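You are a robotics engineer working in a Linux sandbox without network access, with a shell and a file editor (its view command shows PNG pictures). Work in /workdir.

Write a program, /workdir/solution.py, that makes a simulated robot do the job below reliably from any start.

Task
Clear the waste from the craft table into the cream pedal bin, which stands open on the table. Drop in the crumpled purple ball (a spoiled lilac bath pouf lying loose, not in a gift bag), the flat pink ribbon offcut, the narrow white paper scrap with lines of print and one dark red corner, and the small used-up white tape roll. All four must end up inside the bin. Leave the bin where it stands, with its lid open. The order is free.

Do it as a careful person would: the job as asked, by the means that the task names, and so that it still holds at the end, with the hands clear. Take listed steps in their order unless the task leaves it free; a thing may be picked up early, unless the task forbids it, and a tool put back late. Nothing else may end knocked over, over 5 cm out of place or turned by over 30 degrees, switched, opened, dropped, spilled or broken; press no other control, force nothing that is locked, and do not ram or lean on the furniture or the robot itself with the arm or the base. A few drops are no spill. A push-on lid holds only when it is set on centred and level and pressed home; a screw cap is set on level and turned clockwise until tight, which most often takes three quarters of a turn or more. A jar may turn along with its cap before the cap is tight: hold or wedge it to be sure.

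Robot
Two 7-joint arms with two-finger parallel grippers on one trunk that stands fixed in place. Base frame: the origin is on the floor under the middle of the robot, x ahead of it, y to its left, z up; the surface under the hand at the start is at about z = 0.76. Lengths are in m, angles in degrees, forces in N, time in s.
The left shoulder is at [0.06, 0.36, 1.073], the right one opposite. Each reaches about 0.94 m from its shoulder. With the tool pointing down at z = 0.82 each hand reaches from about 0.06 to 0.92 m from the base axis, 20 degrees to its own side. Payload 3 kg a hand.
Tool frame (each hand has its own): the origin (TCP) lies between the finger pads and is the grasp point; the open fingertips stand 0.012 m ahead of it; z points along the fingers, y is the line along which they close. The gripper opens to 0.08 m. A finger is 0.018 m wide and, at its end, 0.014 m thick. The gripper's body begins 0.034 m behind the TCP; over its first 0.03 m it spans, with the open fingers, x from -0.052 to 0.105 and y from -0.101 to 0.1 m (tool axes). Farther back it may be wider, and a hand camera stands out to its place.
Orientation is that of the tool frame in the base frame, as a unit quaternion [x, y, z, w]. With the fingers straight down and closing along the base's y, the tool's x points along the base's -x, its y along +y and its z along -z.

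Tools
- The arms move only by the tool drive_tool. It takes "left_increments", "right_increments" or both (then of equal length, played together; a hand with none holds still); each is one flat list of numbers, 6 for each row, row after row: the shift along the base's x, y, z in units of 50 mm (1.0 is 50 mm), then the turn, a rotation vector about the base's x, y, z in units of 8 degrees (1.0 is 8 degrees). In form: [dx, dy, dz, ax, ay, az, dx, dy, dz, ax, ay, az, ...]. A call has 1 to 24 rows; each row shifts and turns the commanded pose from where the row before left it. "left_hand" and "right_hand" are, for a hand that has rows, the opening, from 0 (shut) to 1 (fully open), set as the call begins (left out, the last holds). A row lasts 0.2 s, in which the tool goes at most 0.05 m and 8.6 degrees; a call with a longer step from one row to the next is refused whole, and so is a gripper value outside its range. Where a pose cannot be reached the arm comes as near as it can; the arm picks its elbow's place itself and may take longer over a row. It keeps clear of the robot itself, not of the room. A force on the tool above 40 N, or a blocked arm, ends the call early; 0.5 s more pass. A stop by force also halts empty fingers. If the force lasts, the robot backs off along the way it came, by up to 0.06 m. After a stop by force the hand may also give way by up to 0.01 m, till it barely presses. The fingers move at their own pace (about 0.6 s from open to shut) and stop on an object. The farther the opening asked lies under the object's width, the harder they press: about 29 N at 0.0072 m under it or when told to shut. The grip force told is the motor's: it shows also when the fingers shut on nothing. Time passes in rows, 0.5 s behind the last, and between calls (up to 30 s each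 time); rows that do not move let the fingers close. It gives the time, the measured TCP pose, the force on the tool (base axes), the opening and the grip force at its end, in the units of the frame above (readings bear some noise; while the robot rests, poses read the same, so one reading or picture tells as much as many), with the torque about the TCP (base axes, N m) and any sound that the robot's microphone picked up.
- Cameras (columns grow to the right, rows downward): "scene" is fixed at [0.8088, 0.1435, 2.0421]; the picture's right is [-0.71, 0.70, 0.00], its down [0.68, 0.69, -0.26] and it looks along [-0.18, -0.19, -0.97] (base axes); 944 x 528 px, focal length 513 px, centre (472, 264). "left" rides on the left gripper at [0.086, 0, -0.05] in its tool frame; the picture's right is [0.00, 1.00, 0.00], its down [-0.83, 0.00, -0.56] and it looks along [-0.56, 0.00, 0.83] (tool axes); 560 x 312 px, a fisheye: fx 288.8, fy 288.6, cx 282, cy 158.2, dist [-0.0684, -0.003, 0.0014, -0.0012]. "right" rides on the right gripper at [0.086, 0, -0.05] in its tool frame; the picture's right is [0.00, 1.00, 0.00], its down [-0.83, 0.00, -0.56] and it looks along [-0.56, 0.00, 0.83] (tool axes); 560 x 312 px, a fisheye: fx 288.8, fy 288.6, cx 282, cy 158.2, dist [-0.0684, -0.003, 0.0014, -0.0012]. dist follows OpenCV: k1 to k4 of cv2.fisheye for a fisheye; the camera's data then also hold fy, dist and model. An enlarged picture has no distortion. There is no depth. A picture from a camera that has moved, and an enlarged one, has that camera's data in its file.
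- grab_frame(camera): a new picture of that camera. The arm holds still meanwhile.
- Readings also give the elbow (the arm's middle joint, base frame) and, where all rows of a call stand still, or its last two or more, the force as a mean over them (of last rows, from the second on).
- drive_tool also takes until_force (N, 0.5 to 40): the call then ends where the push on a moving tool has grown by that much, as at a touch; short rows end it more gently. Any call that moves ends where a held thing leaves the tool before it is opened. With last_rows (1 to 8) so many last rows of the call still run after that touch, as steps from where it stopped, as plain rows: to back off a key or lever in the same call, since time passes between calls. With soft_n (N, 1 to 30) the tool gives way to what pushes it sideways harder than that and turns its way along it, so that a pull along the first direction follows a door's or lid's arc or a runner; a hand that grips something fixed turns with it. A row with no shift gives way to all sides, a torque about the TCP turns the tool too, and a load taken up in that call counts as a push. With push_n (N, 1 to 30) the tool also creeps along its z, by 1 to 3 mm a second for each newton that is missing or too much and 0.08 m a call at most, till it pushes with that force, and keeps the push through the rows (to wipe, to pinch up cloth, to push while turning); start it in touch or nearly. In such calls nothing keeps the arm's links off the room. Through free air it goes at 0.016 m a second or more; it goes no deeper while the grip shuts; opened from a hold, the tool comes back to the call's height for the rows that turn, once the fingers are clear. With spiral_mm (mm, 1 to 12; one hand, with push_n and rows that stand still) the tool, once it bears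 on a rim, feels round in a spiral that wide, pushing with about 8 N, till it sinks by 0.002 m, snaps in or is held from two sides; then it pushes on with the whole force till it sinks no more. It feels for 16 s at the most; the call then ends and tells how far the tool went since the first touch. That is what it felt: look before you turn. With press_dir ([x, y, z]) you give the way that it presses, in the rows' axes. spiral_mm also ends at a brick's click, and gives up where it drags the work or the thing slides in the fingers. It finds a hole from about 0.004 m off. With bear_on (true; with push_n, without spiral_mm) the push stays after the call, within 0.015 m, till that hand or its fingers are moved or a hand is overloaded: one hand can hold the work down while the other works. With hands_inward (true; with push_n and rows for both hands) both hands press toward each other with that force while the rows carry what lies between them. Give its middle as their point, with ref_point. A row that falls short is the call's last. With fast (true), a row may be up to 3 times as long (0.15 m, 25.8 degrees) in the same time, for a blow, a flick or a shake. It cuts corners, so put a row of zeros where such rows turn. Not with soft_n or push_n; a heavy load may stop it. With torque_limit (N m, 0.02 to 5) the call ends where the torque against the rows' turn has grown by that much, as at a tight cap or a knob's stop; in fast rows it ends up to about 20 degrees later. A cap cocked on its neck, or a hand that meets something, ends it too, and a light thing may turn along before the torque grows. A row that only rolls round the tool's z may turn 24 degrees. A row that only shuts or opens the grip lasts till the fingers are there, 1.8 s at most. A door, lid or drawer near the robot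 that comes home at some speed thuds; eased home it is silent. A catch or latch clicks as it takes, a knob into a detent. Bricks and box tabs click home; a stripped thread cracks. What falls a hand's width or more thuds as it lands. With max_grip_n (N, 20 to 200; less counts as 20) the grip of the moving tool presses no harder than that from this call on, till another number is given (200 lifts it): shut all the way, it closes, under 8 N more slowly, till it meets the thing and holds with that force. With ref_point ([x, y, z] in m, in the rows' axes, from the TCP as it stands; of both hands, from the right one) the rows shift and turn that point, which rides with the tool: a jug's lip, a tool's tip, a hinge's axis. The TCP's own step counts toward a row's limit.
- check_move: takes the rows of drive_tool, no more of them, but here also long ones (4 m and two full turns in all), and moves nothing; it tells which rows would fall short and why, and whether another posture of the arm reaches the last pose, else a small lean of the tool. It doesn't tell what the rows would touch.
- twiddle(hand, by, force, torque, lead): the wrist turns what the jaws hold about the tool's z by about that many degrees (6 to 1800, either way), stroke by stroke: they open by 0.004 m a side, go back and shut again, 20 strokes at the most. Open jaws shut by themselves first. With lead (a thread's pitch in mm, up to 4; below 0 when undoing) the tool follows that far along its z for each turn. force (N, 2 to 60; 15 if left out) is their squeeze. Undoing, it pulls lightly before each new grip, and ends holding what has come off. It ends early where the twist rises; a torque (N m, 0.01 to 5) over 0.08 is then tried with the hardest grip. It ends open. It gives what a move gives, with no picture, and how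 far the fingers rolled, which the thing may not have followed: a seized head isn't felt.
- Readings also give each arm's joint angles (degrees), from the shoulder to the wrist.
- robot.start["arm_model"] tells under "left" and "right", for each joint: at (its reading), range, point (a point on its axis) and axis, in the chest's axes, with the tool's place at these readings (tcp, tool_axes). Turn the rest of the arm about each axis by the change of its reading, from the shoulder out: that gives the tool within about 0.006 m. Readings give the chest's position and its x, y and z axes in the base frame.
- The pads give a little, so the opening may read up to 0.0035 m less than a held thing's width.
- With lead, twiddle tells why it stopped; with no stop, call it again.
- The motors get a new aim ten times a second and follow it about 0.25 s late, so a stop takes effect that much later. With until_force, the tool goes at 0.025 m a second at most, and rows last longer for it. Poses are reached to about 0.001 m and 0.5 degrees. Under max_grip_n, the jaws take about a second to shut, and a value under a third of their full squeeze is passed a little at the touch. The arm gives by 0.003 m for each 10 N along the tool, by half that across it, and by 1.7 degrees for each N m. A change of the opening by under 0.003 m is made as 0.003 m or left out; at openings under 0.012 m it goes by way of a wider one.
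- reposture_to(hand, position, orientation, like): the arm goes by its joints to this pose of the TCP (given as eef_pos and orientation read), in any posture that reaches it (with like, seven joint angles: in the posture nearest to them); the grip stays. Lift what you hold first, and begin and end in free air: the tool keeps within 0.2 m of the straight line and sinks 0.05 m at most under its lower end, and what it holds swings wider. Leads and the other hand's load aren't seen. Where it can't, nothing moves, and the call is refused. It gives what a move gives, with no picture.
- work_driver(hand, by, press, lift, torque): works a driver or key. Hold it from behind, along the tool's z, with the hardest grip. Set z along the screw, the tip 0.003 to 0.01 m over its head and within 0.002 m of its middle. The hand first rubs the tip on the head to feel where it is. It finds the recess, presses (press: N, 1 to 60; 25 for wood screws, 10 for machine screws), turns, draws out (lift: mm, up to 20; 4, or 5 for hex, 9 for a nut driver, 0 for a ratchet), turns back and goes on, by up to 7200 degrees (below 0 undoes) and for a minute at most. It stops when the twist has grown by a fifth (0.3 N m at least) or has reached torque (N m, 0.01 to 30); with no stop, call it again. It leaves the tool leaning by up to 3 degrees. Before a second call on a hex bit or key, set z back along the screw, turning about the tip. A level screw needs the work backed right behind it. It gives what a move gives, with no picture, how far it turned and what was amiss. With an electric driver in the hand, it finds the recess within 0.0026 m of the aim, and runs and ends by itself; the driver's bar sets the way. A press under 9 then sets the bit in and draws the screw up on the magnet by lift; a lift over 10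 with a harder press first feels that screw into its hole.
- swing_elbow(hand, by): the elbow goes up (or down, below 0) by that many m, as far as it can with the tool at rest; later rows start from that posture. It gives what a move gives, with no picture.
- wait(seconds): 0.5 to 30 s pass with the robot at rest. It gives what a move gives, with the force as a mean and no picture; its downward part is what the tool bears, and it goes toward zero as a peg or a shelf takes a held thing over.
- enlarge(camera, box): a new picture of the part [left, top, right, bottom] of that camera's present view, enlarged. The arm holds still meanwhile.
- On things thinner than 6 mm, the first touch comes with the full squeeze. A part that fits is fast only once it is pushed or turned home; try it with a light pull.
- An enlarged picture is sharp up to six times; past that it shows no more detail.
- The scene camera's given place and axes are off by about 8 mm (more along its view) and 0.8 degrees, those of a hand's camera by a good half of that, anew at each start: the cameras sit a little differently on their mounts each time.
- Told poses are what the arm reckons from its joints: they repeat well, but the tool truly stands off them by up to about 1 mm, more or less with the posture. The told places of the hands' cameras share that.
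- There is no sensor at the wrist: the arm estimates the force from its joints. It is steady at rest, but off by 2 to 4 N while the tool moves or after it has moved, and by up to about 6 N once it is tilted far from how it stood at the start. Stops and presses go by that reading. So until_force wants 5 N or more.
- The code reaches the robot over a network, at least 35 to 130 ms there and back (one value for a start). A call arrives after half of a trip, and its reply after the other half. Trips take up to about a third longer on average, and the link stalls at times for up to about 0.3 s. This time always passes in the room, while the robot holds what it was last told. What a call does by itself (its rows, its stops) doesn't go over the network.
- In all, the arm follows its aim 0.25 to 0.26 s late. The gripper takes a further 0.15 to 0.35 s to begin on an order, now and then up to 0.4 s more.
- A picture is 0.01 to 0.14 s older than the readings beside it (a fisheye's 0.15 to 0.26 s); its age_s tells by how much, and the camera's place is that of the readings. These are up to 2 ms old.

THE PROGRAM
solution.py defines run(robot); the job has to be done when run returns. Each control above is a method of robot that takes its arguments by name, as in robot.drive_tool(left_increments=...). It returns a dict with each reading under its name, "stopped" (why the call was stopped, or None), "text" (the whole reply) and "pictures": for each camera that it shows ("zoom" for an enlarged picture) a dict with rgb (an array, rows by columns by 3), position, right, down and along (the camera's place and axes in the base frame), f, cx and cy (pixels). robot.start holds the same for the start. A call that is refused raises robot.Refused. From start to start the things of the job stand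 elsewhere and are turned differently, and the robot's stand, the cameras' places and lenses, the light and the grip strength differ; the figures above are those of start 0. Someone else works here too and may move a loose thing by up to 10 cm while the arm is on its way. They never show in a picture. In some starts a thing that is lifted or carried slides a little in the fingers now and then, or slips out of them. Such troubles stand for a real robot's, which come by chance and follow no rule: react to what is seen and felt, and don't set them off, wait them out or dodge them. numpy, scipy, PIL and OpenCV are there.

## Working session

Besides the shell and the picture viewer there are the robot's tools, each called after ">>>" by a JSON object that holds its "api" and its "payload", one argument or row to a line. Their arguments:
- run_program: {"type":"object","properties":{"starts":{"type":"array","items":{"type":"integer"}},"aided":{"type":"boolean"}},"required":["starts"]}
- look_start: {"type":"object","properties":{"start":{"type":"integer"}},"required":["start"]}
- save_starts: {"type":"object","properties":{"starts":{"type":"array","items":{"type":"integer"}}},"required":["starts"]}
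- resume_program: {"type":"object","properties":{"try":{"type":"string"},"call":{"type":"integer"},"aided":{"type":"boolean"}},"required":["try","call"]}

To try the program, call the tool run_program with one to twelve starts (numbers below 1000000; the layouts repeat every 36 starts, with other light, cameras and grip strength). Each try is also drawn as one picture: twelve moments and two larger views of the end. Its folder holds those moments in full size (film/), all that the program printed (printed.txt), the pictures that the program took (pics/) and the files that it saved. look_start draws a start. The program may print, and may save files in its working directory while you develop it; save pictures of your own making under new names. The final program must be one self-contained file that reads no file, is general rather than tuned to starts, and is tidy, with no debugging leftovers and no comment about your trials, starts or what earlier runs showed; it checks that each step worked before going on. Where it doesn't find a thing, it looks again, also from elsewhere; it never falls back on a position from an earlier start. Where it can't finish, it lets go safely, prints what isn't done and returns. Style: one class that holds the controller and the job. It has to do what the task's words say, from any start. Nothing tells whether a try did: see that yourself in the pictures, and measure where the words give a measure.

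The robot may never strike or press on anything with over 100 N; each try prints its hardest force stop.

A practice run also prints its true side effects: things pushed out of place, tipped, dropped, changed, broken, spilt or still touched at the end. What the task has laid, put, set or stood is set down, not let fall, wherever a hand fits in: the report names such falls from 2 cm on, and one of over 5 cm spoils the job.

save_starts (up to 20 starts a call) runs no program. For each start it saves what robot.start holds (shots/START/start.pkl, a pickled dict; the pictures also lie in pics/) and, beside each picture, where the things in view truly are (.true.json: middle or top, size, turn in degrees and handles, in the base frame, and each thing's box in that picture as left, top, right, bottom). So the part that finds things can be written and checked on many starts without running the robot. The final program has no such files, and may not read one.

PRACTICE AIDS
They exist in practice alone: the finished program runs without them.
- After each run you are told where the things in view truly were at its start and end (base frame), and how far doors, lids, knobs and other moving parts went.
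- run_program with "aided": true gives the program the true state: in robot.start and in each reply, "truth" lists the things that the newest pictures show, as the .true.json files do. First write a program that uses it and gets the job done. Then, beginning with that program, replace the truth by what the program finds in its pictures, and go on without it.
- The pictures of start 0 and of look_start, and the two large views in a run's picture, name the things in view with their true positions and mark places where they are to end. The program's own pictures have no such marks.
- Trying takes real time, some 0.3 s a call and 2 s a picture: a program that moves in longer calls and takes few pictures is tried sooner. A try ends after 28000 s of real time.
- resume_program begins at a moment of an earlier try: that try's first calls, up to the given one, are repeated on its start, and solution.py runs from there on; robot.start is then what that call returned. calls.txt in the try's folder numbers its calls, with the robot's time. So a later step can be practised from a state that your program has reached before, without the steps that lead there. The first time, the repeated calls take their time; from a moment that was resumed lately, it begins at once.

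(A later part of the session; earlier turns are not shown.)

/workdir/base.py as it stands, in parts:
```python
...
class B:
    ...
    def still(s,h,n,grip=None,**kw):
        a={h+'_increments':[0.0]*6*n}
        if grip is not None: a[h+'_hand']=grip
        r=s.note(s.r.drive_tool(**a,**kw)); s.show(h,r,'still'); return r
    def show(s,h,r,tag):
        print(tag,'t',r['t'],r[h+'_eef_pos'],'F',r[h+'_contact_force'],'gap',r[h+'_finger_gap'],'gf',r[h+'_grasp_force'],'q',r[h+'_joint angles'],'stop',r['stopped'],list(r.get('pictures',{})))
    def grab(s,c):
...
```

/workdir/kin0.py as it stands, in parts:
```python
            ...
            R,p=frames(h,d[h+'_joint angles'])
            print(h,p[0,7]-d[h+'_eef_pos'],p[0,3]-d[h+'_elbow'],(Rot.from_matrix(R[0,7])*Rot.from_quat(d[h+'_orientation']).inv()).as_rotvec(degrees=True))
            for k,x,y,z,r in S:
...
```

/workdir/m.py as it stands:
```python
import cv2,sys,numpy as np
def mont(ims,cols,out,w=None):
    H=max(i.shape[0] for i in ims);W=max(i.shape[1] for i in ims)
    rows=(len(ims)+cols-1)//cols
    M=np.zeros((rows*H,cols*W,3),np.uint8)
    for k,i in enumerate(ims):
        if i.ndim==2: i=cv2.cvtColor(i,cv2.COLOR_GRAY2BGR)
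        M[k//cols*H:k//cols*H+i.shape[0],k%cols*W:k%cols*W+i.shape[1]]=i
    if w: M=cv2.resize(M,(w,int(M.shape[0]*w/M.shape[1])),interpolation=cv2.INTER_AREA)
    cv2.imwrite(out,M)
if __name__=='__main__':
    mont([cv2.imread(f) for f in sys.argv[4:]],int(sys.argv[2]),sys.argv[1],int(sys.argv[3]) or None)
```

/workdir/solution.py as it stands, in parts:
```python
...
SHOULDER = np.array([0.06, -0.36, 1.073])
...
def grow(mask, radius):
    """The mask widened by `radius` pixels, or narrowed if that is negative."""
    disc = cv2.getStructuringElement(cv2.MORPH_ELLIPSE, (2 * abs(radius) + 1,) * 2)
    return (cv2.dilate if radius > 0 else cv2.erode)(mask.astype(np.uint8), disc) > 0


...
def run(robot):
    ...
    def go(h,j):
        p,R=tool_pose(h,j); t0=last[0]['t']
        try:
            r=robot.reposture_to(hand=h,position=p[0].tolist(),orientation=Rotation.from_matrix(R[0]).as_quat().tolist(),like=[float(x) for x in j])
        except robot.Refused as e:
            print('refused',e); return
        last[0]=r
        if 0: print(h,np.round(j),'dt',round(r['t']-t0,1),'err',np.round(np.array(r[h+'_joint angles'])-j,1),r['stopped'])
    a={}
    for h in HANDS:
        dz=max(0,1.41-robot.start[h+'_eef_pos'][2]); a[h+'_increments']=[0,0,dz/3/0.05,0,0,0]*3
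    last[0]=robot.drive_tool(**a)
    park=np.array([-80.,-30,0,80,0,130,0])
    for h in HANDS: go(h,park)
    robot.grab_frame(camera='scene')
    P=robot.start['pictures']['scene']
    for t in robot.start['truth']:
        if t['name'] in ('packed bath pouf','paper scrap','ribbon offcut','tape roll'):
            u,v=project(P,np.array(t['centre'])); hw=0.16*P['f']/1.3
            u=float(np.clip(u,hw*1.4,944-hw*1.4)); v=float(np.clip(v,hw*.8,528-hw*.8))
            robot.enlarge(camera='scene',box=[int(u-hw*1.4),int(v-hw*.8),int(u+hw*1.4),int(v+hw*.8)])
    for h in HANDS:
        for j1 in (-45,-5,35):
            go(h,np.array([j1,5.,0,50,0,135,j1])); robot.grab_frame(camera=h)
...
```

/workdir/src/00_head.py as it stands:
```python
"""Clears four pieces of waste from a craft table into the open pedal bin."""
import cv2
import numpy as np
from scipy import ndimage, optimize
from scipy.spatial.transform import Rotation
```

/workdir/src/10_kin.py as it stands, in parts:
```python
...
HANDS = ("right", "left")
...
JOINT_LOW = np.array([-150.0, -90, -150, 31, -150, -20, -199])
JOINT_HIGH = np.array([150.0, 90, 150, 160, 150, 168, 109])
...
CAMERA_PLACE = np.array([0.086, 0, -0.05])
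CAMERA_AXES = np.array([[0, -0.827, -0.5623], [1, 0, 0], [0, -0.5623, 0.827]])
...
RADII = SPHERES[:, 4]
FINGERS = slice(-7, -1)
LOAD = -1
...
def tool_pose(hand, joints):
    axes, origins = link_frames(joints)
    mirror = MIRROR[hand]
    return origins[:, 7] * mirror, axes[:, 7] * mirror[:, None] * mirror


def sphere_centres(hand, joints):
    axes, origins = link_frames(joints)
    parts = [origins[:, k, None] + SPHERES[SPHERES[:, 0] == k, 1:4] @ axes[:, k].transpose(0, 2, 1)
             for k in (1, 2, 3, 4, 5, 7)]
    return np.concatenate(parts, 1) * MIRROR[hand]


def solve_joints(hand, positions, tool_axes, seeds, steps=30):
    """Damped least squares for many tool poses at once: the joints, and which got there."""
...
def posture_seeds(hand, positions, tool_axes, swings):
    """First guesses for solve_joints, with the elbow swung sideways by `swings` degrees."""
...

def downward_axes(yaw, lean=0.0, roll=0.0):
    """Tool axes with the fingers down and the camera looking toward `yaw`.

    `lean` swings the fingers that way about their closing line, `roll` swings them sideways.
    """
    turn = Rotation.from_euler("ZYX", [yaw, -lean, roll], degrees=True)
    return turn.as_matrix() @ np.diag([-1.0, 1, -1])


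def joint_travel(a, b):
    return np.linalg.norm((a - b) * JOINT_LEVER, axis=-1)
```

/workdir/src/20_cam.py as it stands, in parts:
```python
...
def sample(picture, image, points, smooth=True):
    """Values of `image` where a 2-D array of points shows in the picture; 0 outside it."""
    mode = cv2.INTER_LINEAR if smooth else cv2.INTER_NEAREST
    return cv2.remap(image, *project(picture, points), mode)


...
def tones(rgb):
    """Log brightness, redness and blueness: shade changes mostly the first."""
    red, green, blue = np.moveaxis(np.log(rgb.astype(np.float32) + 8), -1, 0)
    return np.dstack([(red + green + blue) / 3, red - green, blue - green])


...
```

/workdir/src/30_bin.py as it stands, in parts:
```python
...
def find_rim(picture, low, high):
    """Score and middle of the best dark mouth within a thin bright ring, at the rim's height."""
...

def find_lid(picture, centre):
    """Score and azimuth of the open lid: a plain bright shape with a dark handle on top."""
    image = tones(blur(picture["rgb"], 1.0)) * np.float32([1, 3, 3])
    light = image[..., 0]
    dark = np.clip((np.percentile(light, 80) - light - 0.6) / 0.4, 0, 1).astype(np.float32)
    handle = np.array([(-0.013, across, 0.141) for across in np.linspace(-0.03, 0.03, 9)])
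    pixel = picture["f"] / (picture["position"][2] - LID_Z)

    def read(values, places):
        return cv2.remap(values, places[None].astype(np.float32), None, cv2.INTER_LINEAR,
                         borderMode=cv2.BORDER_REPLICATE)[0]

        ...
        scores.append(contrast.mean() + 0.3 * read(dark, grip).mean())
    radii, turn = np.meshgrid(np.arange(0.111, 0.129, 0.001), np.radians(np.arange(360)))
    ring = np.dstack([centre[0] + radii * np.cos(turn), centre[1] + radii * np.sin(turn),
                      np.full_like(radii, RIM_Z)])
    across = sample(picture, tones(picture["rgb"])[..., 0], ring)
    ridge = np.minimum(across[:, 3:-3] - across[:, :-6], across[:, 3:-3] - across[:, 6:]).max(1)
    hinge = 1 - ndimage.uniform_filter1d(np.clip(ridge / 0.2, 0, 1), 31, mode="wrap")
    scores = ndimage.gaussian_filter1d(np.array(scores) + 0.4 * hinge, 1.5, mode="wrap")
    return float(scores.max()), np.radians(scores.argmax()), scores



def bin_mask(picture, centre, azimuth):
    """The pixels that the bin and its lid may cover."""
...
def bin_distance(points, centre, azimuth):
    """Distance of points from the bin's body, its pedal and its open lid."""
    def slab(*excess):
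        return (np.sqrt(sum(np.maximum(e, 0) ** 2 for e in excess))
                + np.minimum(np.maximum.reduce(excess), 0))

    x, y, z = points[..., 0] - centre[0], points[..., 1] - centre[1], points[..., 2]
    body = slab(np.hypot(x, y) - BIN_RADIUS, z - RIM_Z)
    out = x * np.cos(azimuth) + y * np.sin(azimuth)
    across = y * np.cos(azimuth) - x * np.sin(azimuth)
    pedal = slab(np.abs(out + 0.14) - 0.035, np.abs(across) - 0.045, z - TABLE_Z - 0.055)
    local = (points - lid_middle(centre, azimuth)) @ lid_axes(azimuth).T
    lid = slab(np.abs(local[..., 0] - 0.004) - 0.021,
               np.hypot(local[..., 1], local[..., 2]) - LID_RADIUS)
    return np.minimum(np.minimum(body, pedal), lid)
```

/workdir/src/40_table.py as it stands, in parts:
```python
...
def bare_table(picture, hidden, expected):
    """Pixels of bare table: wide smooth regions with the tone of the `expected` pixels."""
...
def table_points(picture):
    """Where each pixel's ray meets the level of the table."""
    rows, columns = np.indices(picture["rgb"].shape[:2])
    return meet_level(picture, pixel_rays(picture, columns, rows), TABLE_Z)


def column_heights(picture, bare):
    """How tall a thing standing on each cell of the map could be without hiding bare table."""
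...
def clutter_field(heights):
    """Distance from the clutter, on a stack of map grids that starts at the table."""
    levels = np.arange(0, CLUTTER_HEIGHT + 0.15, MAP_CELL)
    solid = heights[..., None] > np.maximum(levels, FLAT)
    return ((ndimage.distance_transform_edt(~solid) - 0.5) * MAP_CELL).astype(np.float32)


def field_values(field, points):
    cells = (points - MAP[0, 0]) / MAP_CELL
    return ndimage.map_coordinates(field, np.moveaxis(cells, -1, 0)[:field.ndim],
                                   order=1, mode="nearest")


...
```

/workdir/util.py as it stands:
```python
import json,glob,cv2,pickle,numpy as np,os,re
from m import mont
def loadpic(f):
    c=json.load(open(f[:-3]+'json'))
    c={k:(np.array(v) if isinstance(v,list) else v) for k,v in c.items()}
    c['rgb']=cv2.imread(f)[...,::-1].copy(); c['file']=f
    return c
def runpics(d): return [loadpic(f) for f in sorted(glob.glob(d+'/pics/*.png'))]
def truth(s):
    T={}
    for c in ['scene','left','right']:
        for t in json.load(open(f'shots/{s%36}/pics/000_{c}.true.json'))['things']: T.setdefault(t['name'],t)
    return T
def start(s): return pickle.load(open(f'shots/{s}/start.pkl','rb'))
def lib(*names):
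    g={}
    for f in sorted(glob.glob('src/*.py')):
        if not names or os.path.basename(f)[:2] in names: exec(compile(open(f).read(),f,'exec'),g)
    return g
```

View /workdir/v/a.png

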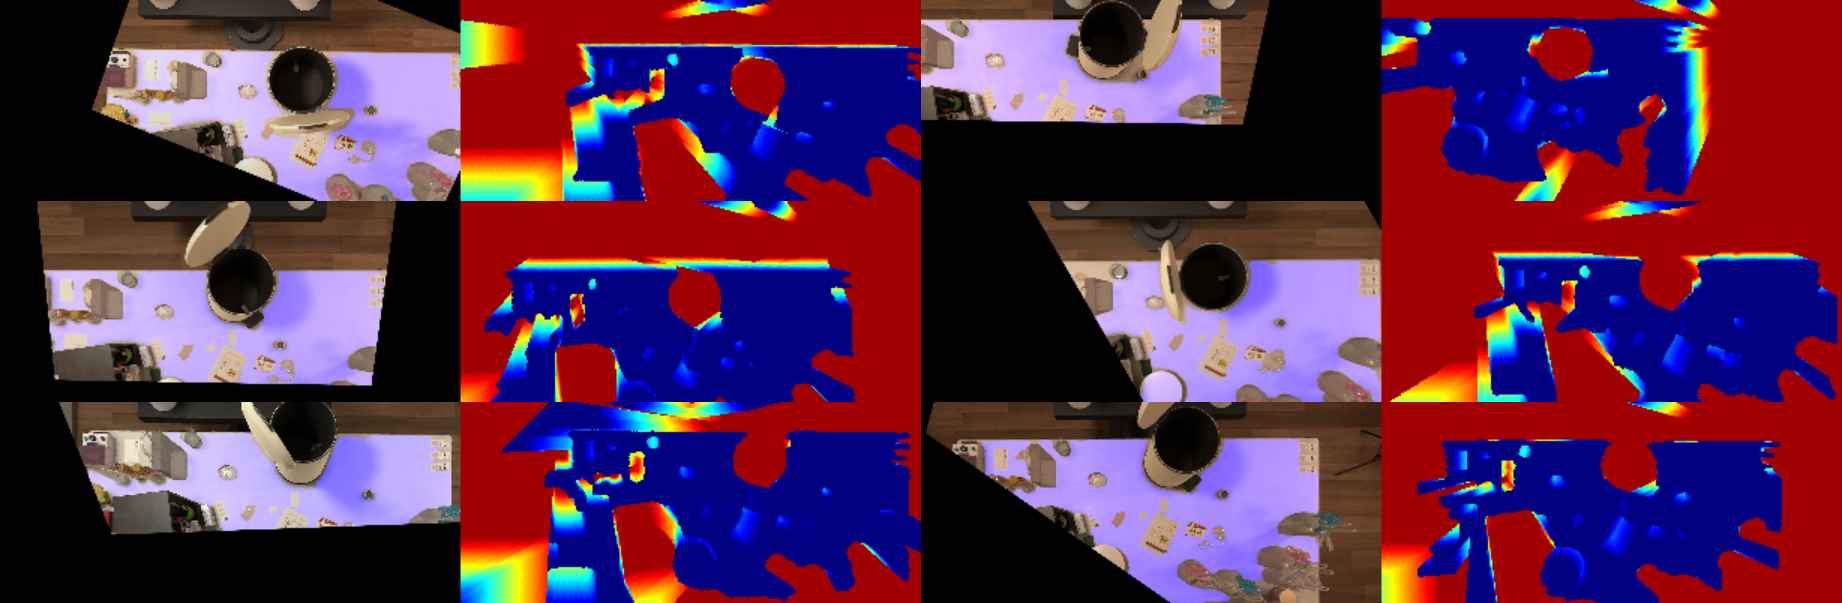

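```bash
cd /workdir && cat > src/05_const.py <<'E'
TABLE_Z = 0.76
BIN_RADIUS, RIM_Z = 0.125, 1.107
LID_RADIUS, LID_OFFSET, LID_Z, LID_LEAN = 0.14, 0.148, 1.23, np.radians(4)
LID_PROFILE = ((-0.015, 0.124), (-0.003, 0.124), (0.011, 0.095), (0.025, 0.04))   # depth, radius

CLUTTER_HEIGHT = 0.35       # what isn't seen to be lower is taken to be as tall as the bin
FLAT = 0.02                 # what is no taller than this is not in the way
MAP_LOW, MAP_HIGH, MAP_CELL = (0.1, -1.15), (1.1, 1.15), 0.0075

SAFE_Z = 1.41               # a tool at this height passes over the open lid
PARK = np.array([-80.0, -30, 0, 80, 0, 130, 0])
SURVEY = [np.array([turn, 5.0, 0, 50, 0, 135, turn]) for turn in (-45, -5, 35)]
HOVER = 0.085               # how far back along the fingers the last look is taken
FINGERTIPS = np.array([0, 0, 0.012])

# How far a planned pose may stray from the ideal one: the offset that costs 1, and its limit.
# The columns: along the thing, across it, up (m), then turn, lean and roll (degrees).
LOOK_LEEWAY = ((0.05, 0.05, 0.08, 999, 10, 10), (0.1, 0.1, 0.2, 90, 40, 35))
DROP_LEEWAY = ((0.02, 0.02, 0.04, 999, 25, 20), (0.04, 0.04, 0.16, 90, 50, 30))
THINGS = {
    "ribbon": SimpleNamespace(size=(0.085, 0.045, 0.006), flat=True, opening=0.08,
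                              leeway=((0.005, 0.005, 1, 60, 15, 1), (0.012, 0.008, 0, 90, 38, 0))),
    "pouf": SimpleNamespace(size=(0.096, 0.07, 0.024), flat=False, opening=0.08,
                            leeway=((0.005, 1, 1, 4, 15, 5), (0.01, 0, 0, 8, 38, 6))),
    "paper": SimpleNamespace(size=(0.11, 0.04, 0.001), flat=True, opening=0.056,
                             leeway=((0.012, 0.006, 1, 8, 15, 1), (0.018, 0.007, 0, 14, 30, 0))),
    "tape": SimpleNamespace(size=(0.043, 0.043, 0.019), flat=False, opening=0.08,
                            leeway=((1, 1, 1, 999, 12, 5), (0, 0, 0, 90, 35, 6))),
}
E
sed -i 's/^import cv2$/from types import SimpleNamespace\n\nimport cv2/' src/00_head.py
python3 - <<'E'
s=open('/workdir/src/10_kin.py').read()
s=s.replace('''    turn = Rotation.from_euler("ZYX", [yaw, -lean, roll], degrees=True)
''','''    turn = Rotation.from_euler("ZYX", np.stack([yaw, -lean, roll], -1), degrees=True)
''').replace("def downward_axes(yaw, lean=0.0, roll=0.0):","def downward_axes(yaw, lean, roll):")
open('/workdir/src/10_kin.py','w').write(s)
E
cat > src/70_plan.py <<'E'

# ---------------------------------------------------------------------- job
class TableClearer:
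    """Drives the two arms, one at a time, and does the job."""

    def __init__(self, robot):
        self.robot = robot
        self.readings = robot.start
        self.random = np.random.default_rng(1)
        self.heights = np.full(MAP.shape[:2], CLUTTER_HEIGHT, np.float32)
        self.field = self.table_front = self.bin = self.scene = self.scene_bare = None
        self.places = {}

    # ---- planning
    def update_field(self, without=None):
        """Turns the height map into distances, leaving out the bin and the thing to be picked."""
        if without:
            self.heights[footprint(MAP, without, 0.012)] = 0
        heights = self.heights.copy()
        heights[MAP[..., 0] < self.table_front + 0.015] = 0
        heights[bin_distance(MAP + [0, 0, 0.01], *self.bin) < 0.035] = 0
        self.field = clutter_field(heights)

    def clearance(self, hand, joints, loaded=False):
        """The least free distance round the arm, for each row of joints."""
        centres = sphere_centres(hand, joints)
        room = np.minimum(bin_distance(centres, *self.bin) - 0.008, field_values(self.field, centres))
        room[:, :FINGERS.start] = np.minimum(room, centres[..., 2] - TABLE_Z + 0.01)[:, :FINGERS.start]
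        room[:, FOREARM:] = np.minimum(room, centres[..., 0] - 0.12)[:, FOREARM:]
        return (room - RADII)[:, :None if loaded else LOAD].min(1)

    def plan_pose(self, hands, target, yaw, leeway, anchor=FINGERTIPS, lean=0.0, penalty=None,
                  loaded=False, hover=0.0):
        """The cheapest clear posture that brings the tool's point `anchor` to `target`, or None."""
        scale, limit = np.array(leeway, float)
        frame = Rotation.from_euler("z", yaw, degrees=True).as_matrix()
        best = None
        for hand in hands:
            offsets = self.random.uniform(-1, 1, (1200, 6)) * limit
            offsets[:, :3] *= self.random.random((1200, 1))
            flips, seeds = self.random.choice([0, 180], 1200), None
            for spread in (0.3, 0.2, 0.1, 0.05, 0.02, 0):
                axes = downward_axes(yaw + flips + offsets[:, 3], lean + offsets[:, 4], offsets[:, 5])
                positions = target + offsets[:, :3] @ frame.T - axes @ anchor
                if seeds is None:
                    seeds = posture_seeds(hand, positions, axes, self.random.uniform(-45, 45, 1200))
                joints, reached = solve_joints(hand, positions, axes, seeds, 20)
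                above, reached_above = solve_joints(hand, positions - hover * axes[..., 2], axes,
                                                    joints, 8 if hover else 0)
                room = self.clearance(hand, joints, loaded)
                if hover:
                    room = np.minimum(room, self.clearance(hand, above))
                cost = (((offsets / scale) ** 2).sum(1) + (np.maximum(0.035 - room, 0) / 0.008) ** 2
                        + posture_cost(joints) + joint_travel(above, self.joints(hand))
                        + 1000 * ~(reached & reached_above))
                if penalty:
                    cost += penalty(positions, axes)
                order = np.argsort(cost)
                parents = order[:20][np.arange(300) % 20]
                if spread:
                    noise = spread * self.random.normal(size=(300, 13)) * (np.arange(300) >= 20)[:, None]
                    offsets = np.clip(offsets[parents] + noise[:, :6] * limit, -limit, limit)
                    flips, seeds = flips[parents], joints[parents] + 50 * noise[:, 6:]
            k = order[0]
            if cost[k] < (best.cost if best else 1000) and room[k] > 0.002:
                best = SimpleNamespace(hand=hand, position=positions[k], axes=axes[k],
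                                       joints=above[k], cost=cost[k], room=room[k], offsets=offsets[k])
        return best

    def route_costs(self, hand, routes, loaded, samples=10):
        """Cost and least clearance of routes that run straight from joints to joints."""
        share = ((np.arange(samples) + 0.5) / samples)[:, None]
        joints = routes[:, :-1, None] + share * np.diff(routes, axis=1)[:, :, None]
        room = self.clearance(hand, joints.reshape(-1, 7), loaded)
        positions, axes = tool_pose(hand, joints.reshape(-1, 7))
        room = np.minimum(room, positions[:, 2] - TABLE_Z - 0.03)
        rate = 1 + (np.maximum(0.06 - room, 0) / 0.015) ** 3
        if loaded:      # what slips out should land on open table
            beside_bin = np.linalg.norm(positions[:, :2] - self.bin[0], axis=1) > BIN_RADIUS
            ground = np.minimum(field_values(self.field[..., 8], positions),
                                positions[:, 0] - self.table_front)
            rate += 4 * beside_bin * np.clip(1 - ground / 0.12, 0, 1)
            rate += 3 * (positions[:, 2] - TABLE_Z) + 10 * np.maximum(axes[:, 2, 2] + 0.7, 0)
        shape = (len(routes), -1, samples)
        lengths = joint_travel(routes[:, 1:], routes[:, :-1])
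        return (rate.reshape(shape).mean(2) * lengths).sum(1), room.reshape(shape).min((1, 2))

    def plan_route(self, hand, goal, loaded):
        """Joint waypoints that lead clear of everything to `goal`, or None."""
        start = self.joints(hand)
        direct = np.array([[start, goal]])
        needed = min(0.015, self.clearance(hand, direct[0], loaded).min() - 0.004)
        direct_cost, direct_room = self.route_costs(hand, direct, loaded, 60)
        if direct_room[0] > needed and direct_cost[0] < (3 if loaded else 1.2) * joint_travel(start, goal) + 0.2:
            return [goal]
        for count in (150, 400, 1000):
            share = np.sort(self.random.uniform(-0.3, 1.3, (count, 2)).clip(0, 1)).reshape(-1, 1)
            between = start + share * (goal - start)
            positions, axes = tool_pose(hand, between)
            positions[:, :2] += self.random.normal(0, 0.07, (2 * count, 2))
            positions[:, 2] = self.random.uniform(np.minimum(positions[:, 2], 1.2), 1.55)
            vias = solve_joints(hand, positions, axes, between, 6)[0].reshape(count, 2, 7)
            for spread in (10, 7, 5, 3, 2, 0):
                ends = np.ones((len(vias), 1, 1))
                routes = np.concatenate([start * ends, vias, goal * ends], 1)
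                order = np.argsort(self.route_costs(hand, routes, loaded)[0])
                noise = spread * self.random.normal(size=(80, 2, 7)) * (np.arange(80) >= 8)[:, None, None]
                vias = np.clip(vias[order[np.arange(80) % 8]] + noise, JOINT_LOW + 5, JOINT_HIGH - 5)
            cost, room = self.route_costs(hand, routes[order[:1]], loaded, 60)
            if direct_room[0] > needed and direct_cost[0] < cost[0] + 0.2:
                return [goal]
            if room[0] > needed:
                return list(routes[order[0], 1:])
        return None

    def joints(self, hand):
        return np.array(self.readings[hand + "_joint angles"], float)
E
cat >> src/10_kin.py <<'E'


def posture_cost(joints):
    """Grows near the joints' limits, for a stretched elbow and for a twisted upper arm."""
    margin = np.minimum(joints - JOINT_LOW, JOINT_HIGH - joints)
    return ((np.maximum(20 - margin, 0) / 10) ** 2).sum(1) + (joints[:, 2] / 60) ** 2
E
sed -i 's/^FINGERS = slice(-7, -1)/FOREARM = 14\nFINGERS = slice(-7, -1)/' src/10_kin.py
cat > src/50_things.py <<'E'

# ------------------------------------------------------------------- things
def footprint(points, place, margin):
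    """Which points lie over a thing, to within `margin`."""
    turn = np.radians(place.angle)
    x, y = points[..., 0] - place.centre[0], points[..., 1] - place.centre[1]
    return ((np.abs(x * np.cos(turn) + y * np.sin(turn)) < place.length / 2 + margin)
            & (np.abs(y * np.cos(turn) - x * np.sin(turn)) < place.width / 2 + margin))
E
cat > t4.py <<'E'
from util import *
globals().update(lib())
import time,sys
NAMES={'ribbon':'ribbon offcut','pouf':'packed bath pouf','paper':'paper scrap','tape':'tape roll'}
def true_place(name,t):
    k=THINGS[name]
    if name=='paper':
        c=np.array(t['own_corners']); d=c[0]-c[1]; a=np.degrees(np.arctan2(d[1],d[0]))
    elif name=='ribbon': a=-35
    elif name=='pouf': a=t['yaw']+90
    else: a=0
    return SimpleNamespace(centre=np.array(t['centre'][:2]),angle=a,length=k.size[0],width=k.size[1])
np.set_printoptions(precision=3,suppress=True,linewidth=200)
if __name__=='__main__':
  for s in [27,31,18,14,1,8]:
    P=runpics(f'runs/008_start{s}'); sc=P[3]; T=truth(s)
    S=start(s); 
    for h in HANDS: S[h+'_joint angles']=PARK
    J=TableClearer(SimpleNamespace(start=S))
    _,c=find_rim(sc,(0.2,-0.8),(0.9,0.8)); az=find_lid(sc,c)[1]
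    l=tones(sc['rgb'])[...,0]; g=table_points(sc)
    bare=bare_table(sc,bin_mask(sc,c,az),(np.hypot(g[...,0]-c[0],g[...,1]-c[1])<0.6)&(l>np.percentile(l,60)))
    c=np.array(T['pedal bin']['centre'][:2]); J.bin=(c,az)
    for p in P[8:]:
        if 'zoom' not in p['file']: continue
        exp=sample(sc,bare.astype(np.uint8),table_points(p),False)>0
        J.heights=np.minimum(J.heights,column_heights(p,bare_table(p,bin_mask(p,c,az),exp)))
    J.table_front=np.percentile(g[bare][:,0],1)-0.01
    print(s,'front',J.table_front)
    for n,k in THINGS.items():
        pl=true_place(n,T[NAMES[n]]); t=time.time(); J.update_field(pl); t1=time.time()
        lk=J.plan_pose(HANDS,np.r_[pl.centre,TABLE_Z],0,LOOK_LEEWAY,CAMERA_PLACE+0.55*CAMERA_AXES[:,2],-34)
        print('  look',n,lk and (lk.hand,round(lk.cost,1),round(lk.room,3),lk.offsets))
        t2=time.time()
        g_=J.plan_pose(HANDS,np.r_[pl.centre,TABLE_Z+0.002],pl.angle+(90 if n=='paper' else 0),k.leeway,hover=HOVER)
        print('  grasp',n,g_ and (g_.hand,round(g_.cost,1),round(g_.room,3),g_.offsets,np.round(g_.joints)),round(time.time()-t2,1))
        if not g_: continue
        S[g_.hand+'_joint angles']=g_.joints
        d=J.plan_pose([g_.hand],np.r_[c,RIM_Z+0.01],0,DROP_LEEWAY)
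        print('  drop',d and (round(d.cost,1),round(d.room,3),d.offsets,np.round(d.joints)))
        if d:
            t3=time.time(); r=J.plan_route(g_.hand,d.joints,True)
            print('  route',r and tool_pose(g_.hand,np.array(r))[0].round(2).tolist(), r and J.route_costs(g_.hand,np.array([[g_.joints]+r]),True,60),round(time.time()-t3,1))
        S[g_.hand+'_joint angles']=PARK
E
python3 t4.py
```

```text
27 front 0.35272051882719235
  look ribbon ('left', np.float64(1.5), np.float64(0.036), array([-0.012, -0.011,  0.008, 47.686, -2.233, -1.009]))
  grasp ribbon ('left', np.float64(3.4), np.float64(0.032), array([  0.   ,  -0.001,   0.   , -41.769,   1.964,   0.   ]), array([ 58.,  63., -60.,  85.,  55.,  66.,  92.])) 0.4
  drop (np.float64(2.1), np.float64(0.033), array([-0.003, -0.009,  0.033,  7.304, -2.27 ,  0.127]), array([ 20., -18., -13., 124.,  -4.,  76.,  16.]))
  route [[0.42, -0.0, 1.1], [0.47, 0.47, 1.38], [0.51, 0.32, 1.16]] (array([12.693]), array([-0.013])) 0.2
  look pouf ('right', np.float64(1.4), np.float64(0.036), array([-0.004,  0.002,  0.003, 29.947,  0.251, -0.201]))
  grasp pouf ('right', np.float64(1.4), np.float64(0.055), array([-0.   ,  0.   ,  0.   , -0.05 ,  0.138,  0.104]), array([ 29.,  35.,  14., 102., -12.,  44., -41.])) 0.5
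  drop (np.float64(2.5), np.float64(0.033), array([ 0.003, -0.005,  0.036, 47.651, 23.836, -2.342]), array([63., 41., -9., 52.,  0., 64., 10.]))
  route [[0.53, 0.01, 0.99], [0.56, 0.09, 1.51], [0.51, 0.32, 1.16]] (array([4.169]), array([-0.009])) 0.2
  look paper ('left', np.float64(1.3), np.float64(0.045), array([  0.004,  -0.002,   0.007, -21.315,  -0.883,  -1.455]))
  grasp paper ('left', np.float64(8.5), np.float64(0.021), array([ 0.01 , -0.   ,  0.   ,  4.984, 23.39 ,  0.   ]), array([ 49.,  45., -33.,  98.,  64.,  42., -89.])) 0.5
  drop (np.float64(1.8), np.float64(0.034), array([ 0.003,  0.   ,  0.034, 49.846, -1.524,  0.329]), array([ -3., -18.,   5., 124.,   3.,  75.,  51.]))
  route [[0.65, 0.07, 1.04], [0.48, 0.07, 1.49], [0.52, 0.33, 1.16]] (array([11.753]), array([-0.011])) 0.2
  look tape ('left', np.float64(0.7), np.float64(0.127), array([ -0.003,   0.001,   0.002, -47.079,   0.445,   0.273]))
  grasp tape ('left', np.float64(3.3), np.float64(0.023), array([ 0.   ,  0.   ,  0.   , 59.078, -4.684, -0.15 ]), array([-38.,  38.,   8.,  95.,  -3.,  51.,  30.])) 0.5
  drop (np.float64(1.6), np.float64(0.033), array([-0.002,  0.001,  0.034, 60.081,  0.177, -0.588]), array([ -11.,  -19.,   13.,  125.,    4.,   75., -120.]))
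  route [[0.42, 0.73, 1.35], [0.47, 0.37, 1.33], [0.51, 0.33, 1.16]] (array([9.918]), array([-0.013])) 0.2
31 front -0.21241650960634925
  look ribbon None
  grasp ribbon None 0.5
  look pouf None
  grasp pouf None 0.5
  look paper None
  grasp paper None 0.5
  look tape None
  grasp tape None 0.4
18 front -0.30869190627470444
  look ribbon None
  grasp ribbon None 0.5
  look pouf None
  grasp pouf None 0.4
  look paper None
  grasp paper None 0.4
  look tape None
  grasp tape None 0.5
14 front 0.4450415595353358
  look ribbon ('right', np.float64(1.5), np.float64(0.105), array([-0.018, -0.007, -0.015, 82.969, -3.573,  1.954]))
  grasp ribbon ('right', np.float64(1.5), np.float64(0.036), array([ 0.   , -0.   ,  0.   , -0.348,  2.83 ,  0.   ]), array([  1.,  61.,  17.,  56., -19.,  63.,  54.])) 0.4
  drop (np.float64(5.5), np.float64(0.028), array([ -0.005,   0.01 ,   0.056, -41.425,  23.232, -10.811]), array([ 71.,  25., -34.,  74., -11.,  92.,  82.]))
  route [[0.78, -0.3, 1.26], [0.63, -0.22, 1.49], [0.57, 0.03, 1.18]] (array([7.41]), array([0.011])) 0.2
  look pouf ('right', np.float64(0.8), np.float64(0.104), array([ 0.004, -0.001, -0.01 , 79.769, -0.614,  0.119]))
  grasp pouf ('right', np.float64(1.1), np.float64(0.043), array([ 0.   ,  0.   ,  0.   ,  0.067,  0.305, -0.04 ]), array([-12.,  26.,  16., 118., -11.,  37., -79.])) 0.4
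  drop (np.float64(6.1), np.float64(0.029), array([ -0.008,  -0.004,   0.085, -16.55 ,   8.673,   2.331]), array([  28.,   21.,    9.,   69.,    2.,   98., -127.]))
  route [[0.64, -0.37, 1.03], [0.63, -0.06, 1.43], [0.57, 0.01, 1.21]] (array([4.029]), array([0.03])) 0.2
  look paper ('right', np.float64(1.4), np.float64(0.08), array([-0.006,  0.004, -0.019, 75.757, -0.601,  2.268]))
  grasp paper ('right', np.float64(8.7), np.float64(0.022), array([ 0.018,  0.001,  0.   ,  1.502, 22.466,  0.   ]), array([  9.,  51.,  -1.,  75., -27.,  53.,  96.])) 0.4
  drop (np.float64(5.8), np.float64(0.029), array([ -0.005,   0.007,   0.073, -29.95 , -17.247,  12.912]), array([  58.,   22.,  -18.,   72.,  -14.,   94., -108.]))
  route [[0.69, -0.37, 1.2], [0.59, -0.1, 1.55], [0.57, 0.03, 1.2]] (array([10.63]), array([0.019])) 0.5
  look tape ('left', np.float64(1.2), np.float64(0.138), array([-0.007,  0.009, -0.002, 33.292,  0.173,  0.397]))
  grasp tape ('left', np.float64(1.4), np.float64(0.035), array([  0.   ,   0.   ,   0.   , -25.174,   1.434,  -0.508]), array([ -9.,  55.,  26.,  71., -24.,  58.,  -6.])) 0.5
  drop (np.float64(2.0), np.float64(0.034), array([ 0.007, -0.002,  0.036, 21.797, 13.037,  2.131]), array([   3.,   18.,   32.,   83.,    2.,   87., -124.]))
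  route [[0.73, 0.44, 1.19], [0.6, 0.11, 1.39], [0.58, 0.02, 1.16]] (array([4.491]), array([-0.01])) 0.2
1 front -0.29474904823164866
  look ribbon None
  grasp ribbon None 0.5
  look pouf None
  grasp pouf None 0.5
  look paper None
  grasp paper None 0.5
  look tape None
  grasp tape None 0.5
8 front -1.0452483228083267
  look ribbon None
  grasp ribbon None 0.5
  look pouf None
  grasp pouf None 0.5
  look paper None
  grasp paper None 0.5
  look tape None
  grasp tape None 0.5
```

```bash
cd /workdir && python3 - <<'E'
s=open('/workdir/src/30_bin.py').read()
s=s.replace("body = slab(np.hypot(x, y) - BIN_RADIUS, z - RIM_Z)","body = slab(np.abs(np.hypot(x, y) - BIN_RADIUS + 0.006) - 0.006, z - RIM_Z)")
s=s.replace("Distance of points from the bin's body,","Distance of points from the bin's wall,")
s=s.replace("    return float(scores.max()), np.radians(scores.argmax()), scores\n","    return scores\n").replace("def find_lid(","def lid_scores(").replace("Score and azimuth of the open lid:","For each degree of azimuth, how well the open lid fits:")
open('/workdir/src/30_bin.py','w').write(s)
s=open('/workdir/src/70_plan.py').read()
s=s.replace("        heights[bin_distance(MAP + [0, 0, 0.01], *self.bin) < 0.035] = 0\n",
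"""        heights[bin_distance(MAP + [0, 0, 0.01], *self.bin) < 0.035] = 0
        heights[np.linalg.norm(MAP[..., :2] - self.bin[0], axis=2) < BIN_RADIUS] = 0
""")
s=s.replace('''
    def joints(self, hand):
        return np.array(self.readings[hand + "_joint angles"], float)
''','')
open('/workdir/src/70_plan.py','w').write(s)
E
cat > src/75_move.py <<'E'

    # ---- moving
    def joints(self, hand):
        return np.array(self.readings[hand + "_joint angles"], float)

    def pose(self, hand):
        return (np.array(self.readings[hand + "_eef_pos"], float),
                Rotation.from_quat(self.readings[hand + "_orientation"]).as_matrix())

    def gap(self, hand):
        return self.readings[hand + "_finger_gap"]

    def drive(self, hand, position=None, axes=None, step=0.02, rows=1, opening=None, **options):
        """Moves the tool straight to a pose, or holds it still. Tells why it stopped, if it did."""
        here, here_axes = self.pose(hand)
        shift = np.zeros(3) if position is None else position - here
        turn = np.zeros(3) if axes is None else Rotation.from_matrix(axes @ here_axes.T).as_rotvec(True)
        rows = int(np.ceil(max(rows, np.linalg.norm(shift) / step, np.linalg.norm(turn) / 6)))
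        row = (np.r_[shift / 0.05, turn / 8] / rows).tolist()
        if opening is not None:
            options[hand + "_hand"] = opening / 0.08
        for done in range(0, rows, 24):
            options[hand + "_increments"] = row * min(24, rows - done)
            self.readings = self.robot.drive_tool(**options)
            if self.readings["stopped"]:
                break
        return self.readings["stopped"]

    def reposture(self, hand, joints):
        """Moves the arm by its joints, or else the tool straight there. Tells why it stopped."""
        positions, axes = tool_pose(hand, joints)
        try:
            self.readings = self.robot.reposture_to(
                hand=hand, position=positions[0].tolist(), like=joints.tolist(),
                orientation=Rotation.from_matrix(axes[0]).as_quat().tolist())
        except self.robot.Refused:
            return self.drive(hand, positions[0], axes[0])
        return self.readings["stopped"]

    def travel(self, hand, goal, loaded=False):
        """Takes the arm to a posture along a clear route. Tells whether it got there."""
        other = HANDS[hand == "right"]
        if joint_travel(self.joints(other), PARK) > 0.2 and goal is not PARK:
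            self.travel(other, PARK)
        if joint_travel(self.joints(hand), goal) < 0.005:
            return True
        route = self.plan_route(hand, goal, loaded)
        for waypoint in route or ():
            start = self.joints(hand)
            legs = int(joint_travel(start, waypoint) / 0.35) + 1
            for joints in np.linspace(start, waypoint, legs + 1)[1:]:
                if self.reposture(hand, joints):
                    return False
        return route is not None

    # ---- looking
    def picture(self, camera, box=None):
        if box is None:
            return self.robot.grab_frame(camera=camera)["pictures"][camera]
        return self.robot.enlarge(camera=camera, box=[int(v) for v in box])["pictures"]["zoom"]

    def carve(self, picture):
        """Lowers the height map wherever a hand's picture shows bare table."""
        expected = sample(self.scene, self.scene_bare, table_points(picture), False) > 0
        bare = bare_table(picture, bin_mask(picture, *self.bin), expected)
        self.heights = np.minimum(self.heights, column_heights(picture, bare))

    def survey(self):
        """Looks over the table from above the lid: finds the bin and maps what stands in the way."""
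        for hand in HANDS:
            position = self.pose(hand)[0]
            self.drive(hand, np.r_[position[:2], max(position[2], SAFE_Z)], step=0.04, opening=0.08)
        for hand in HANDS:
            self.reposture(hand, PARK)
        self.scene = self.picture("scene")
        wide, close = [], []
        for hand in HANDS:
            for joints in SURVEY:
                self.reposture(hand, joints)
                wide.append(self.picture(hand))
                close += [self.picture(hand, (left, 10, left + 280, 290)) for left in (30, 250)]
            self.reposture(hand, PARK)
        self.bin = locate_bin(self.scene, wide)
        if self.bin is None:
            return False
        points, light = table_points(self.scene), tones(self.scene["rgb"])[..., 0]
        expected = ((np.linalg.norm(points[..., :2] - self.bin[0], axis=2) < 0.6)
                    & (light > np.percentile(light, 60)))
        self.scene_bare = bare_table(self.scene, bin_mask(self.scene, *self.bin), expected).astype(np.uint8)
        for picture in close:
            self.carve(picture)
        bare = self.heights == 0
        self.table_front = np.percentile(MAP[bare.argmax(0), 0, 0][bare.any(0)], 35)
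        self.update_field()
        self.search(THINGS, close)
        return True

    def scene_tiles(self):
        """Enlarged pictures that together show all of the table that the arms can reach."""
        height, width = self.scene["rgb"].shape[:2]
        points = table_points(self.scene)
        wanted = ((points[..., 0] > self.table_front) & (grow(self.scene_bare, 15))
                  & (np.hypot(points[..., 0] - SHOULDER[0], np.abs(points[..., 1]) + SHOULDER[1]) < 0.95))
        for top in np.linspace(0, 0.6 * height, 3).astype(int):
            for left in np.linspace(0, 0.6 * width, 3).astype(int):
                right, bottom = left + int(0.4 * width), top + int(0.4 * height)
                if wanted[top:bottom, left:right].mean() > 0.03:
                    yield self.picture("scene", (left, top, right, bottom))

    def search(self, names, pictures=()):
        """Looks for things all over the table and notes the places of those it finds."""
        for hand in HANDS:
            self.travel(hand, PARK)
        pictures = [*pictures, *self.scene_tiles()]
        for name in names:
            finds = [place for place in (self.find(name, picture) for picture in pictures) if place]
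            self.places[name] = max(finds, key=lambda place: place.score, default=None)

    def look_down(self, name):
        """Looks at a thing from above with a hand's camera, and maps what stands round it."""
        target = np.r_[self.places[name].centre, TABLE_Z]

        def hidden(positions, axes):
            sight = np.linspace(target + [0, 0, 0.05], positions + axes @ CAMERA_PLACE, 12)
            return (np.maximum(0.08 - bin_distance(sight, *self.bin).min(0), 0) / 0.03) ** 2

        view = self.plan_pose(HANDS, target, 0, LOOK_LEEWAY, CAMERA_PLACE + 0.55 * CAMERA_AXES[:, 2],
                              lean=-34, penalty=hidden)
        if not view or not self.travel(view.hand, view.joints):
            return None
        picture = self.picture(view.hand, (142, 16, 422, 296))
        self.carve(picture)
        return self.find(name, picture)
E
cat > src/80_job.py <<'E'

    # ---- the job
    def plan_grasp(self, name, place, hands):
        thing = THINGS[name]
        self.update_field(place)
        return self.plan_pose(hands, np.r_[place.centre, TABLE_Z + 0.002], place.angle + thing.yaw,
                              thing.leeway, hover=HOVER)

    def approach(self, name):
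        """Brings an open hand over a thing and follows it with the camera. Gives the grasp."""
        place = self.look_down(name) or self.places[name]
        grasp = self.plan_grasp(name, place, HANDS)
        for _ in range(4):
            if not grasp or not self.travel(grasp.hand, grasp.joints):
                return None
            seen = self.find(name, self.picture(grasp.hand))
            if not seen:
                return None
            self.places[name] = seen
            moved = np.linalg.norm(seen.centre - place.centre) > 0.02
            place, earlier = seen, grasp
            grasp = self.plan_grasp(name, place, HANDS if moved else [grasp.hand])
            if grasp and not moved and joint_travel(grasp.joints, earlier.joints) < 0.12:
                return grasp
        return None

    def pick(self, name):
        """Takes a thing off the table. Gives the hand that holds it, or None."""
        thing, grasp = THINGS[name], self.approach(name)
        if not grasp:
            return None
        hand, along = grasp.hand, grasp.axes[:, 2]
        above = grasp.position - HOVER * along
        self.drive(hand, above, grasp.axes, rows=2, opening=thing.opening)
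        blocked = self.drive(hand, grasp.position - 0.03 * along, grasp.axes)
        if not blocked and thing.flat:
            self.drive(hand, grasp.position + 0.008 * along, step=0.003, until_force=5)
            blocked = self.pose(hand)[0][2] > grasp.position[2] + 0.006
            if not blocked:
                self.drive(hand, rows=3, push_n=5, press_dir=[0, 0, -1])
                self.drive(hand, rows=8, opening=0, push_n=5, press_dir=[0, 0, -1])
        elif not blocked:
            self.drive(hand, grasp.position - 0.002 * along, step=0.005, until_force=8)
            blocked = self.pose(hand)[0][2] > grasp.position[2] + 0.008
            if not blocked:
                self.drive(hand, rows=6, opening=0)
        self.drive(hand, above, step=0.012)
        if not blocked and self.gap(hand) > 0.0004:
            return hand
        self.drive(hand, rows=4, opening=0.08)
        return None

    def drop(self, hand):
        """Carries what the hand holds over the bin and lets it go. Tells whether it did."""
        spot = self.plan_pose([hand], np.r_[self.bin[0], RIM_Z + 0.01], 0, DROP_LEEWAY, loaded=True)
        there = spot and self.travel(hand, spot.joints, loaded=True)
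        held = self.gap(hand) > 0.0004
        self.picture(hand)
        self.drive(hand, rows=6, opening=0.08)
        self.picture(hand)
        return there and held

    def run(self):
        if not self.survey():
            print("Not done: the bin was not found.")
            return
        left = list(THINGS)
        for _ in range(3):
            for name in list(left):
                hand = self.places[name] and self.pick(name)
                if hand and self.drop(hand):
                    left.remove(name)
            if not left:
                break
            self.search(left)
        for hand in HANDS:
            self.travel(hand, PARK)
        print("Not done:", left)


def run(robot):
    TableClearer(robot).run()
E
cat >> src/30_bin.py <<'E'


def locate_bin(scene, views):
    """The bin's middle and its lid's azimuth, from the scene picture and the hands' pictures."""
    score, rough = find_rim(scene, (0.2, -0.8), (0.9, 0.8))
    if score < 0.1:
        return None
    scores, centres, weights = 2 * lid_scores(scene, rough), [rough], [0.1]
    for view in views:
        score, centre = find_rim(view, rough - 0.04, rough + 0.04)
        if score > 0.1 and np.linalg.norm(centre - rough) < 0.05:
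            scores += lid_scores(view, centre)
            centres.append(centre)
            weights.append(score / np.linalg.norm(view["position"] - np.r_[centre, RIM_Z]) ** 4)
    return np.average(centres, axis=0, weights=weights), np.radians(scores.argmax())
E
sed -i 's/"ribbon": SimpleNamespace(/"ribbon": SimpleNamespace(yaw=0, /; s/"pouf": SimpleNamespace(/"pouf": SimpleNamespace(yaw=0, /; s/"paper": SimpleNamespace(/"paper": SimpleNamespace(yaw=90, /; s/"tape": SimpleNamespace(/"tape": SimpleNamespace(yaw=0, /' src/05_const.py
cat > dev_log.py <<'E'

# ======================= development only
import time as _time
np.set_printoptions(precision=3,suppress=True,linewidth=200)
_LOG=open('log.txt','w')
def L(*a): print(*a,file=_LOG,flush=True)
NAMES={'ribbon':'ribbon offcut','pouf':'packed bath pouf','paper':'paper scrap','tape':'tape roll'}
class Spy:
    def __init__(s,r):
        s.r=r; s.start=r.start; s.Refused=r.Refused; s.truth={}; s.job=None; s.n=0; s.note(r.start)
    def note(s,r):
        for t in r.get('truth') or []: s.truth[t['name']]=t
    def __getattr__(s,k):
        f=getattr(s.r,k)
        def g(**a):
            s.n+=1
            try: r=f(**a)
            except s.Refused as e:
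                L(s.n,k,'REFUSED',e); raise
            s.note(r)
            if k in('drive_tool','reposture_to','swing_elbow'):
                h=a.get('hand') or ('left' if 'left_increments' in a else 'right'); q=np.array(r[h+'_joint angles'])
                ex={x:y for x,y in a.items() if x in('until_force','push_n','left_hand','right_hand')}
                room=s.job.clearance(h,q[None])[0] if s.job.field is not None else 9
                snd=[l for l in r['text'].split('\n') if 'heard' in l]
                L(s.n,k[:5],h[0],'t%.1f'%r['t'],np.array(r[h+'_eef_pos']),'q',np.round(q).astype(int),'dq',np.round(q-a['like']).astype(int) if 'like' in a else '','F',np.round(r[h+'_contact_force'],1),'gap',r[h+'_finger_gap'],'room %.3f'%room,ex or '',r['stopped'] or '',snd or '')
            else: L(s.n,k,a)
            return r
        return g
def _wrap(name,fmt):
    f=getattr(TableClearer,name)
    def g(self,*a,**k):
        r=f(self,*a,**k); L('>>',name,fmt(self,a,r)); return r
    setattr(TableClearer,name,g)
_wrap('plan_pose',lambda s,a,r: r and (r.hand,'cost %.1f room %.3f'%(r.cost,r.room),r.offsets,r.position,np.round(r.joints)))
_wrap('plan_route',lambda s,a,r: r and (len(r),s.route_costs(a[0],np.array([[s.joints(a[0])]+r]),a[2],60)))
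_wrap('pick',lambda s,a,r:(a,r)); _wrap('drop',lambda s,a,r:(a,r))
_wrap('survey',lambda s,a,r:(s.bin and (s.bin[0],np.degrees(s.bin[1])),s.table_front,s.places))
def run(robot):
    spy=Spy(robot); J=TableClearer(spy); spy.job=J
    try: J.run()
    finally:
        np.save('heights.npy',J.heights); L('cpu',_time.process_time())
E
cat > dev_aid.py <<'E'
def true_place(name,t):
    k=THINGS[name]
    if name=='paper':
        c=np.array(t['own_corners']); d=c[0]-c[1]; a=np.degrees(np.arctan2(d[1],d[0]))
    elif name=='ribbon':
        c=np.array(t['corners'])[:,:2]; w,v=np.linalg.eigh(np.cov(c.T)); a=np.degrees(np.arctan2(v[1,1],v[0,1]))
    elif name=='pouf': a=t['yaw']+90
    else: a=0
    return SimpleNamespace(centre=np.array(t['centre'][:2]),angle=a,length=k.size[0],width=k.size[1],score=1)
def _find(self,name,picture):
    t=self.robot.truth.get(NAMES[name])
    if not t or np.linalg.norm(t['centre'][:2]-self.bin[0])<0.12: return None
    L('truth',name,t['centre'])
    return true_place(name,t)
TableClearer.find=_find
E
cat src/*.py dev_log.py dev_aid.py > solution.py && python3 -c "import solution" && python3 - <<'E'
from util import *
globals().update(lib())
for s in [27,18,14,31,1,8]:
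    P=runpics(f'runs/008_start{s}'); T=truth(s)
    c,az=locate_bin(P[3],[p for p in P[8:] if 'zoom' not in p['file']])
    b=np.array(T['pedal bin']['centre'][:2]); d=np.array(T['pedal bin lid']['centre'][:2])-b
    print(s,np.round(c-b,3),round(np.degrees(az)-np.degrees(np.arctan2(d[1],d[0]))%360,1))
E
```

```text
Traceback (most recent call last):
  File "<stdin>", line 2, in <module>
  File "/workdir/util.py", line 18, in lib
    if not names or os.path.basename(f)[:2] in names: exec(compile(open(f).read(),f,'exec'),g)
                                                           ~~~~~~~^^^^^^^^^^^^^^^^^^^^^^^^^
  File "src/75_move.py", line 3
    def joints(self, hand):
IndentationError: unexpected indent
```

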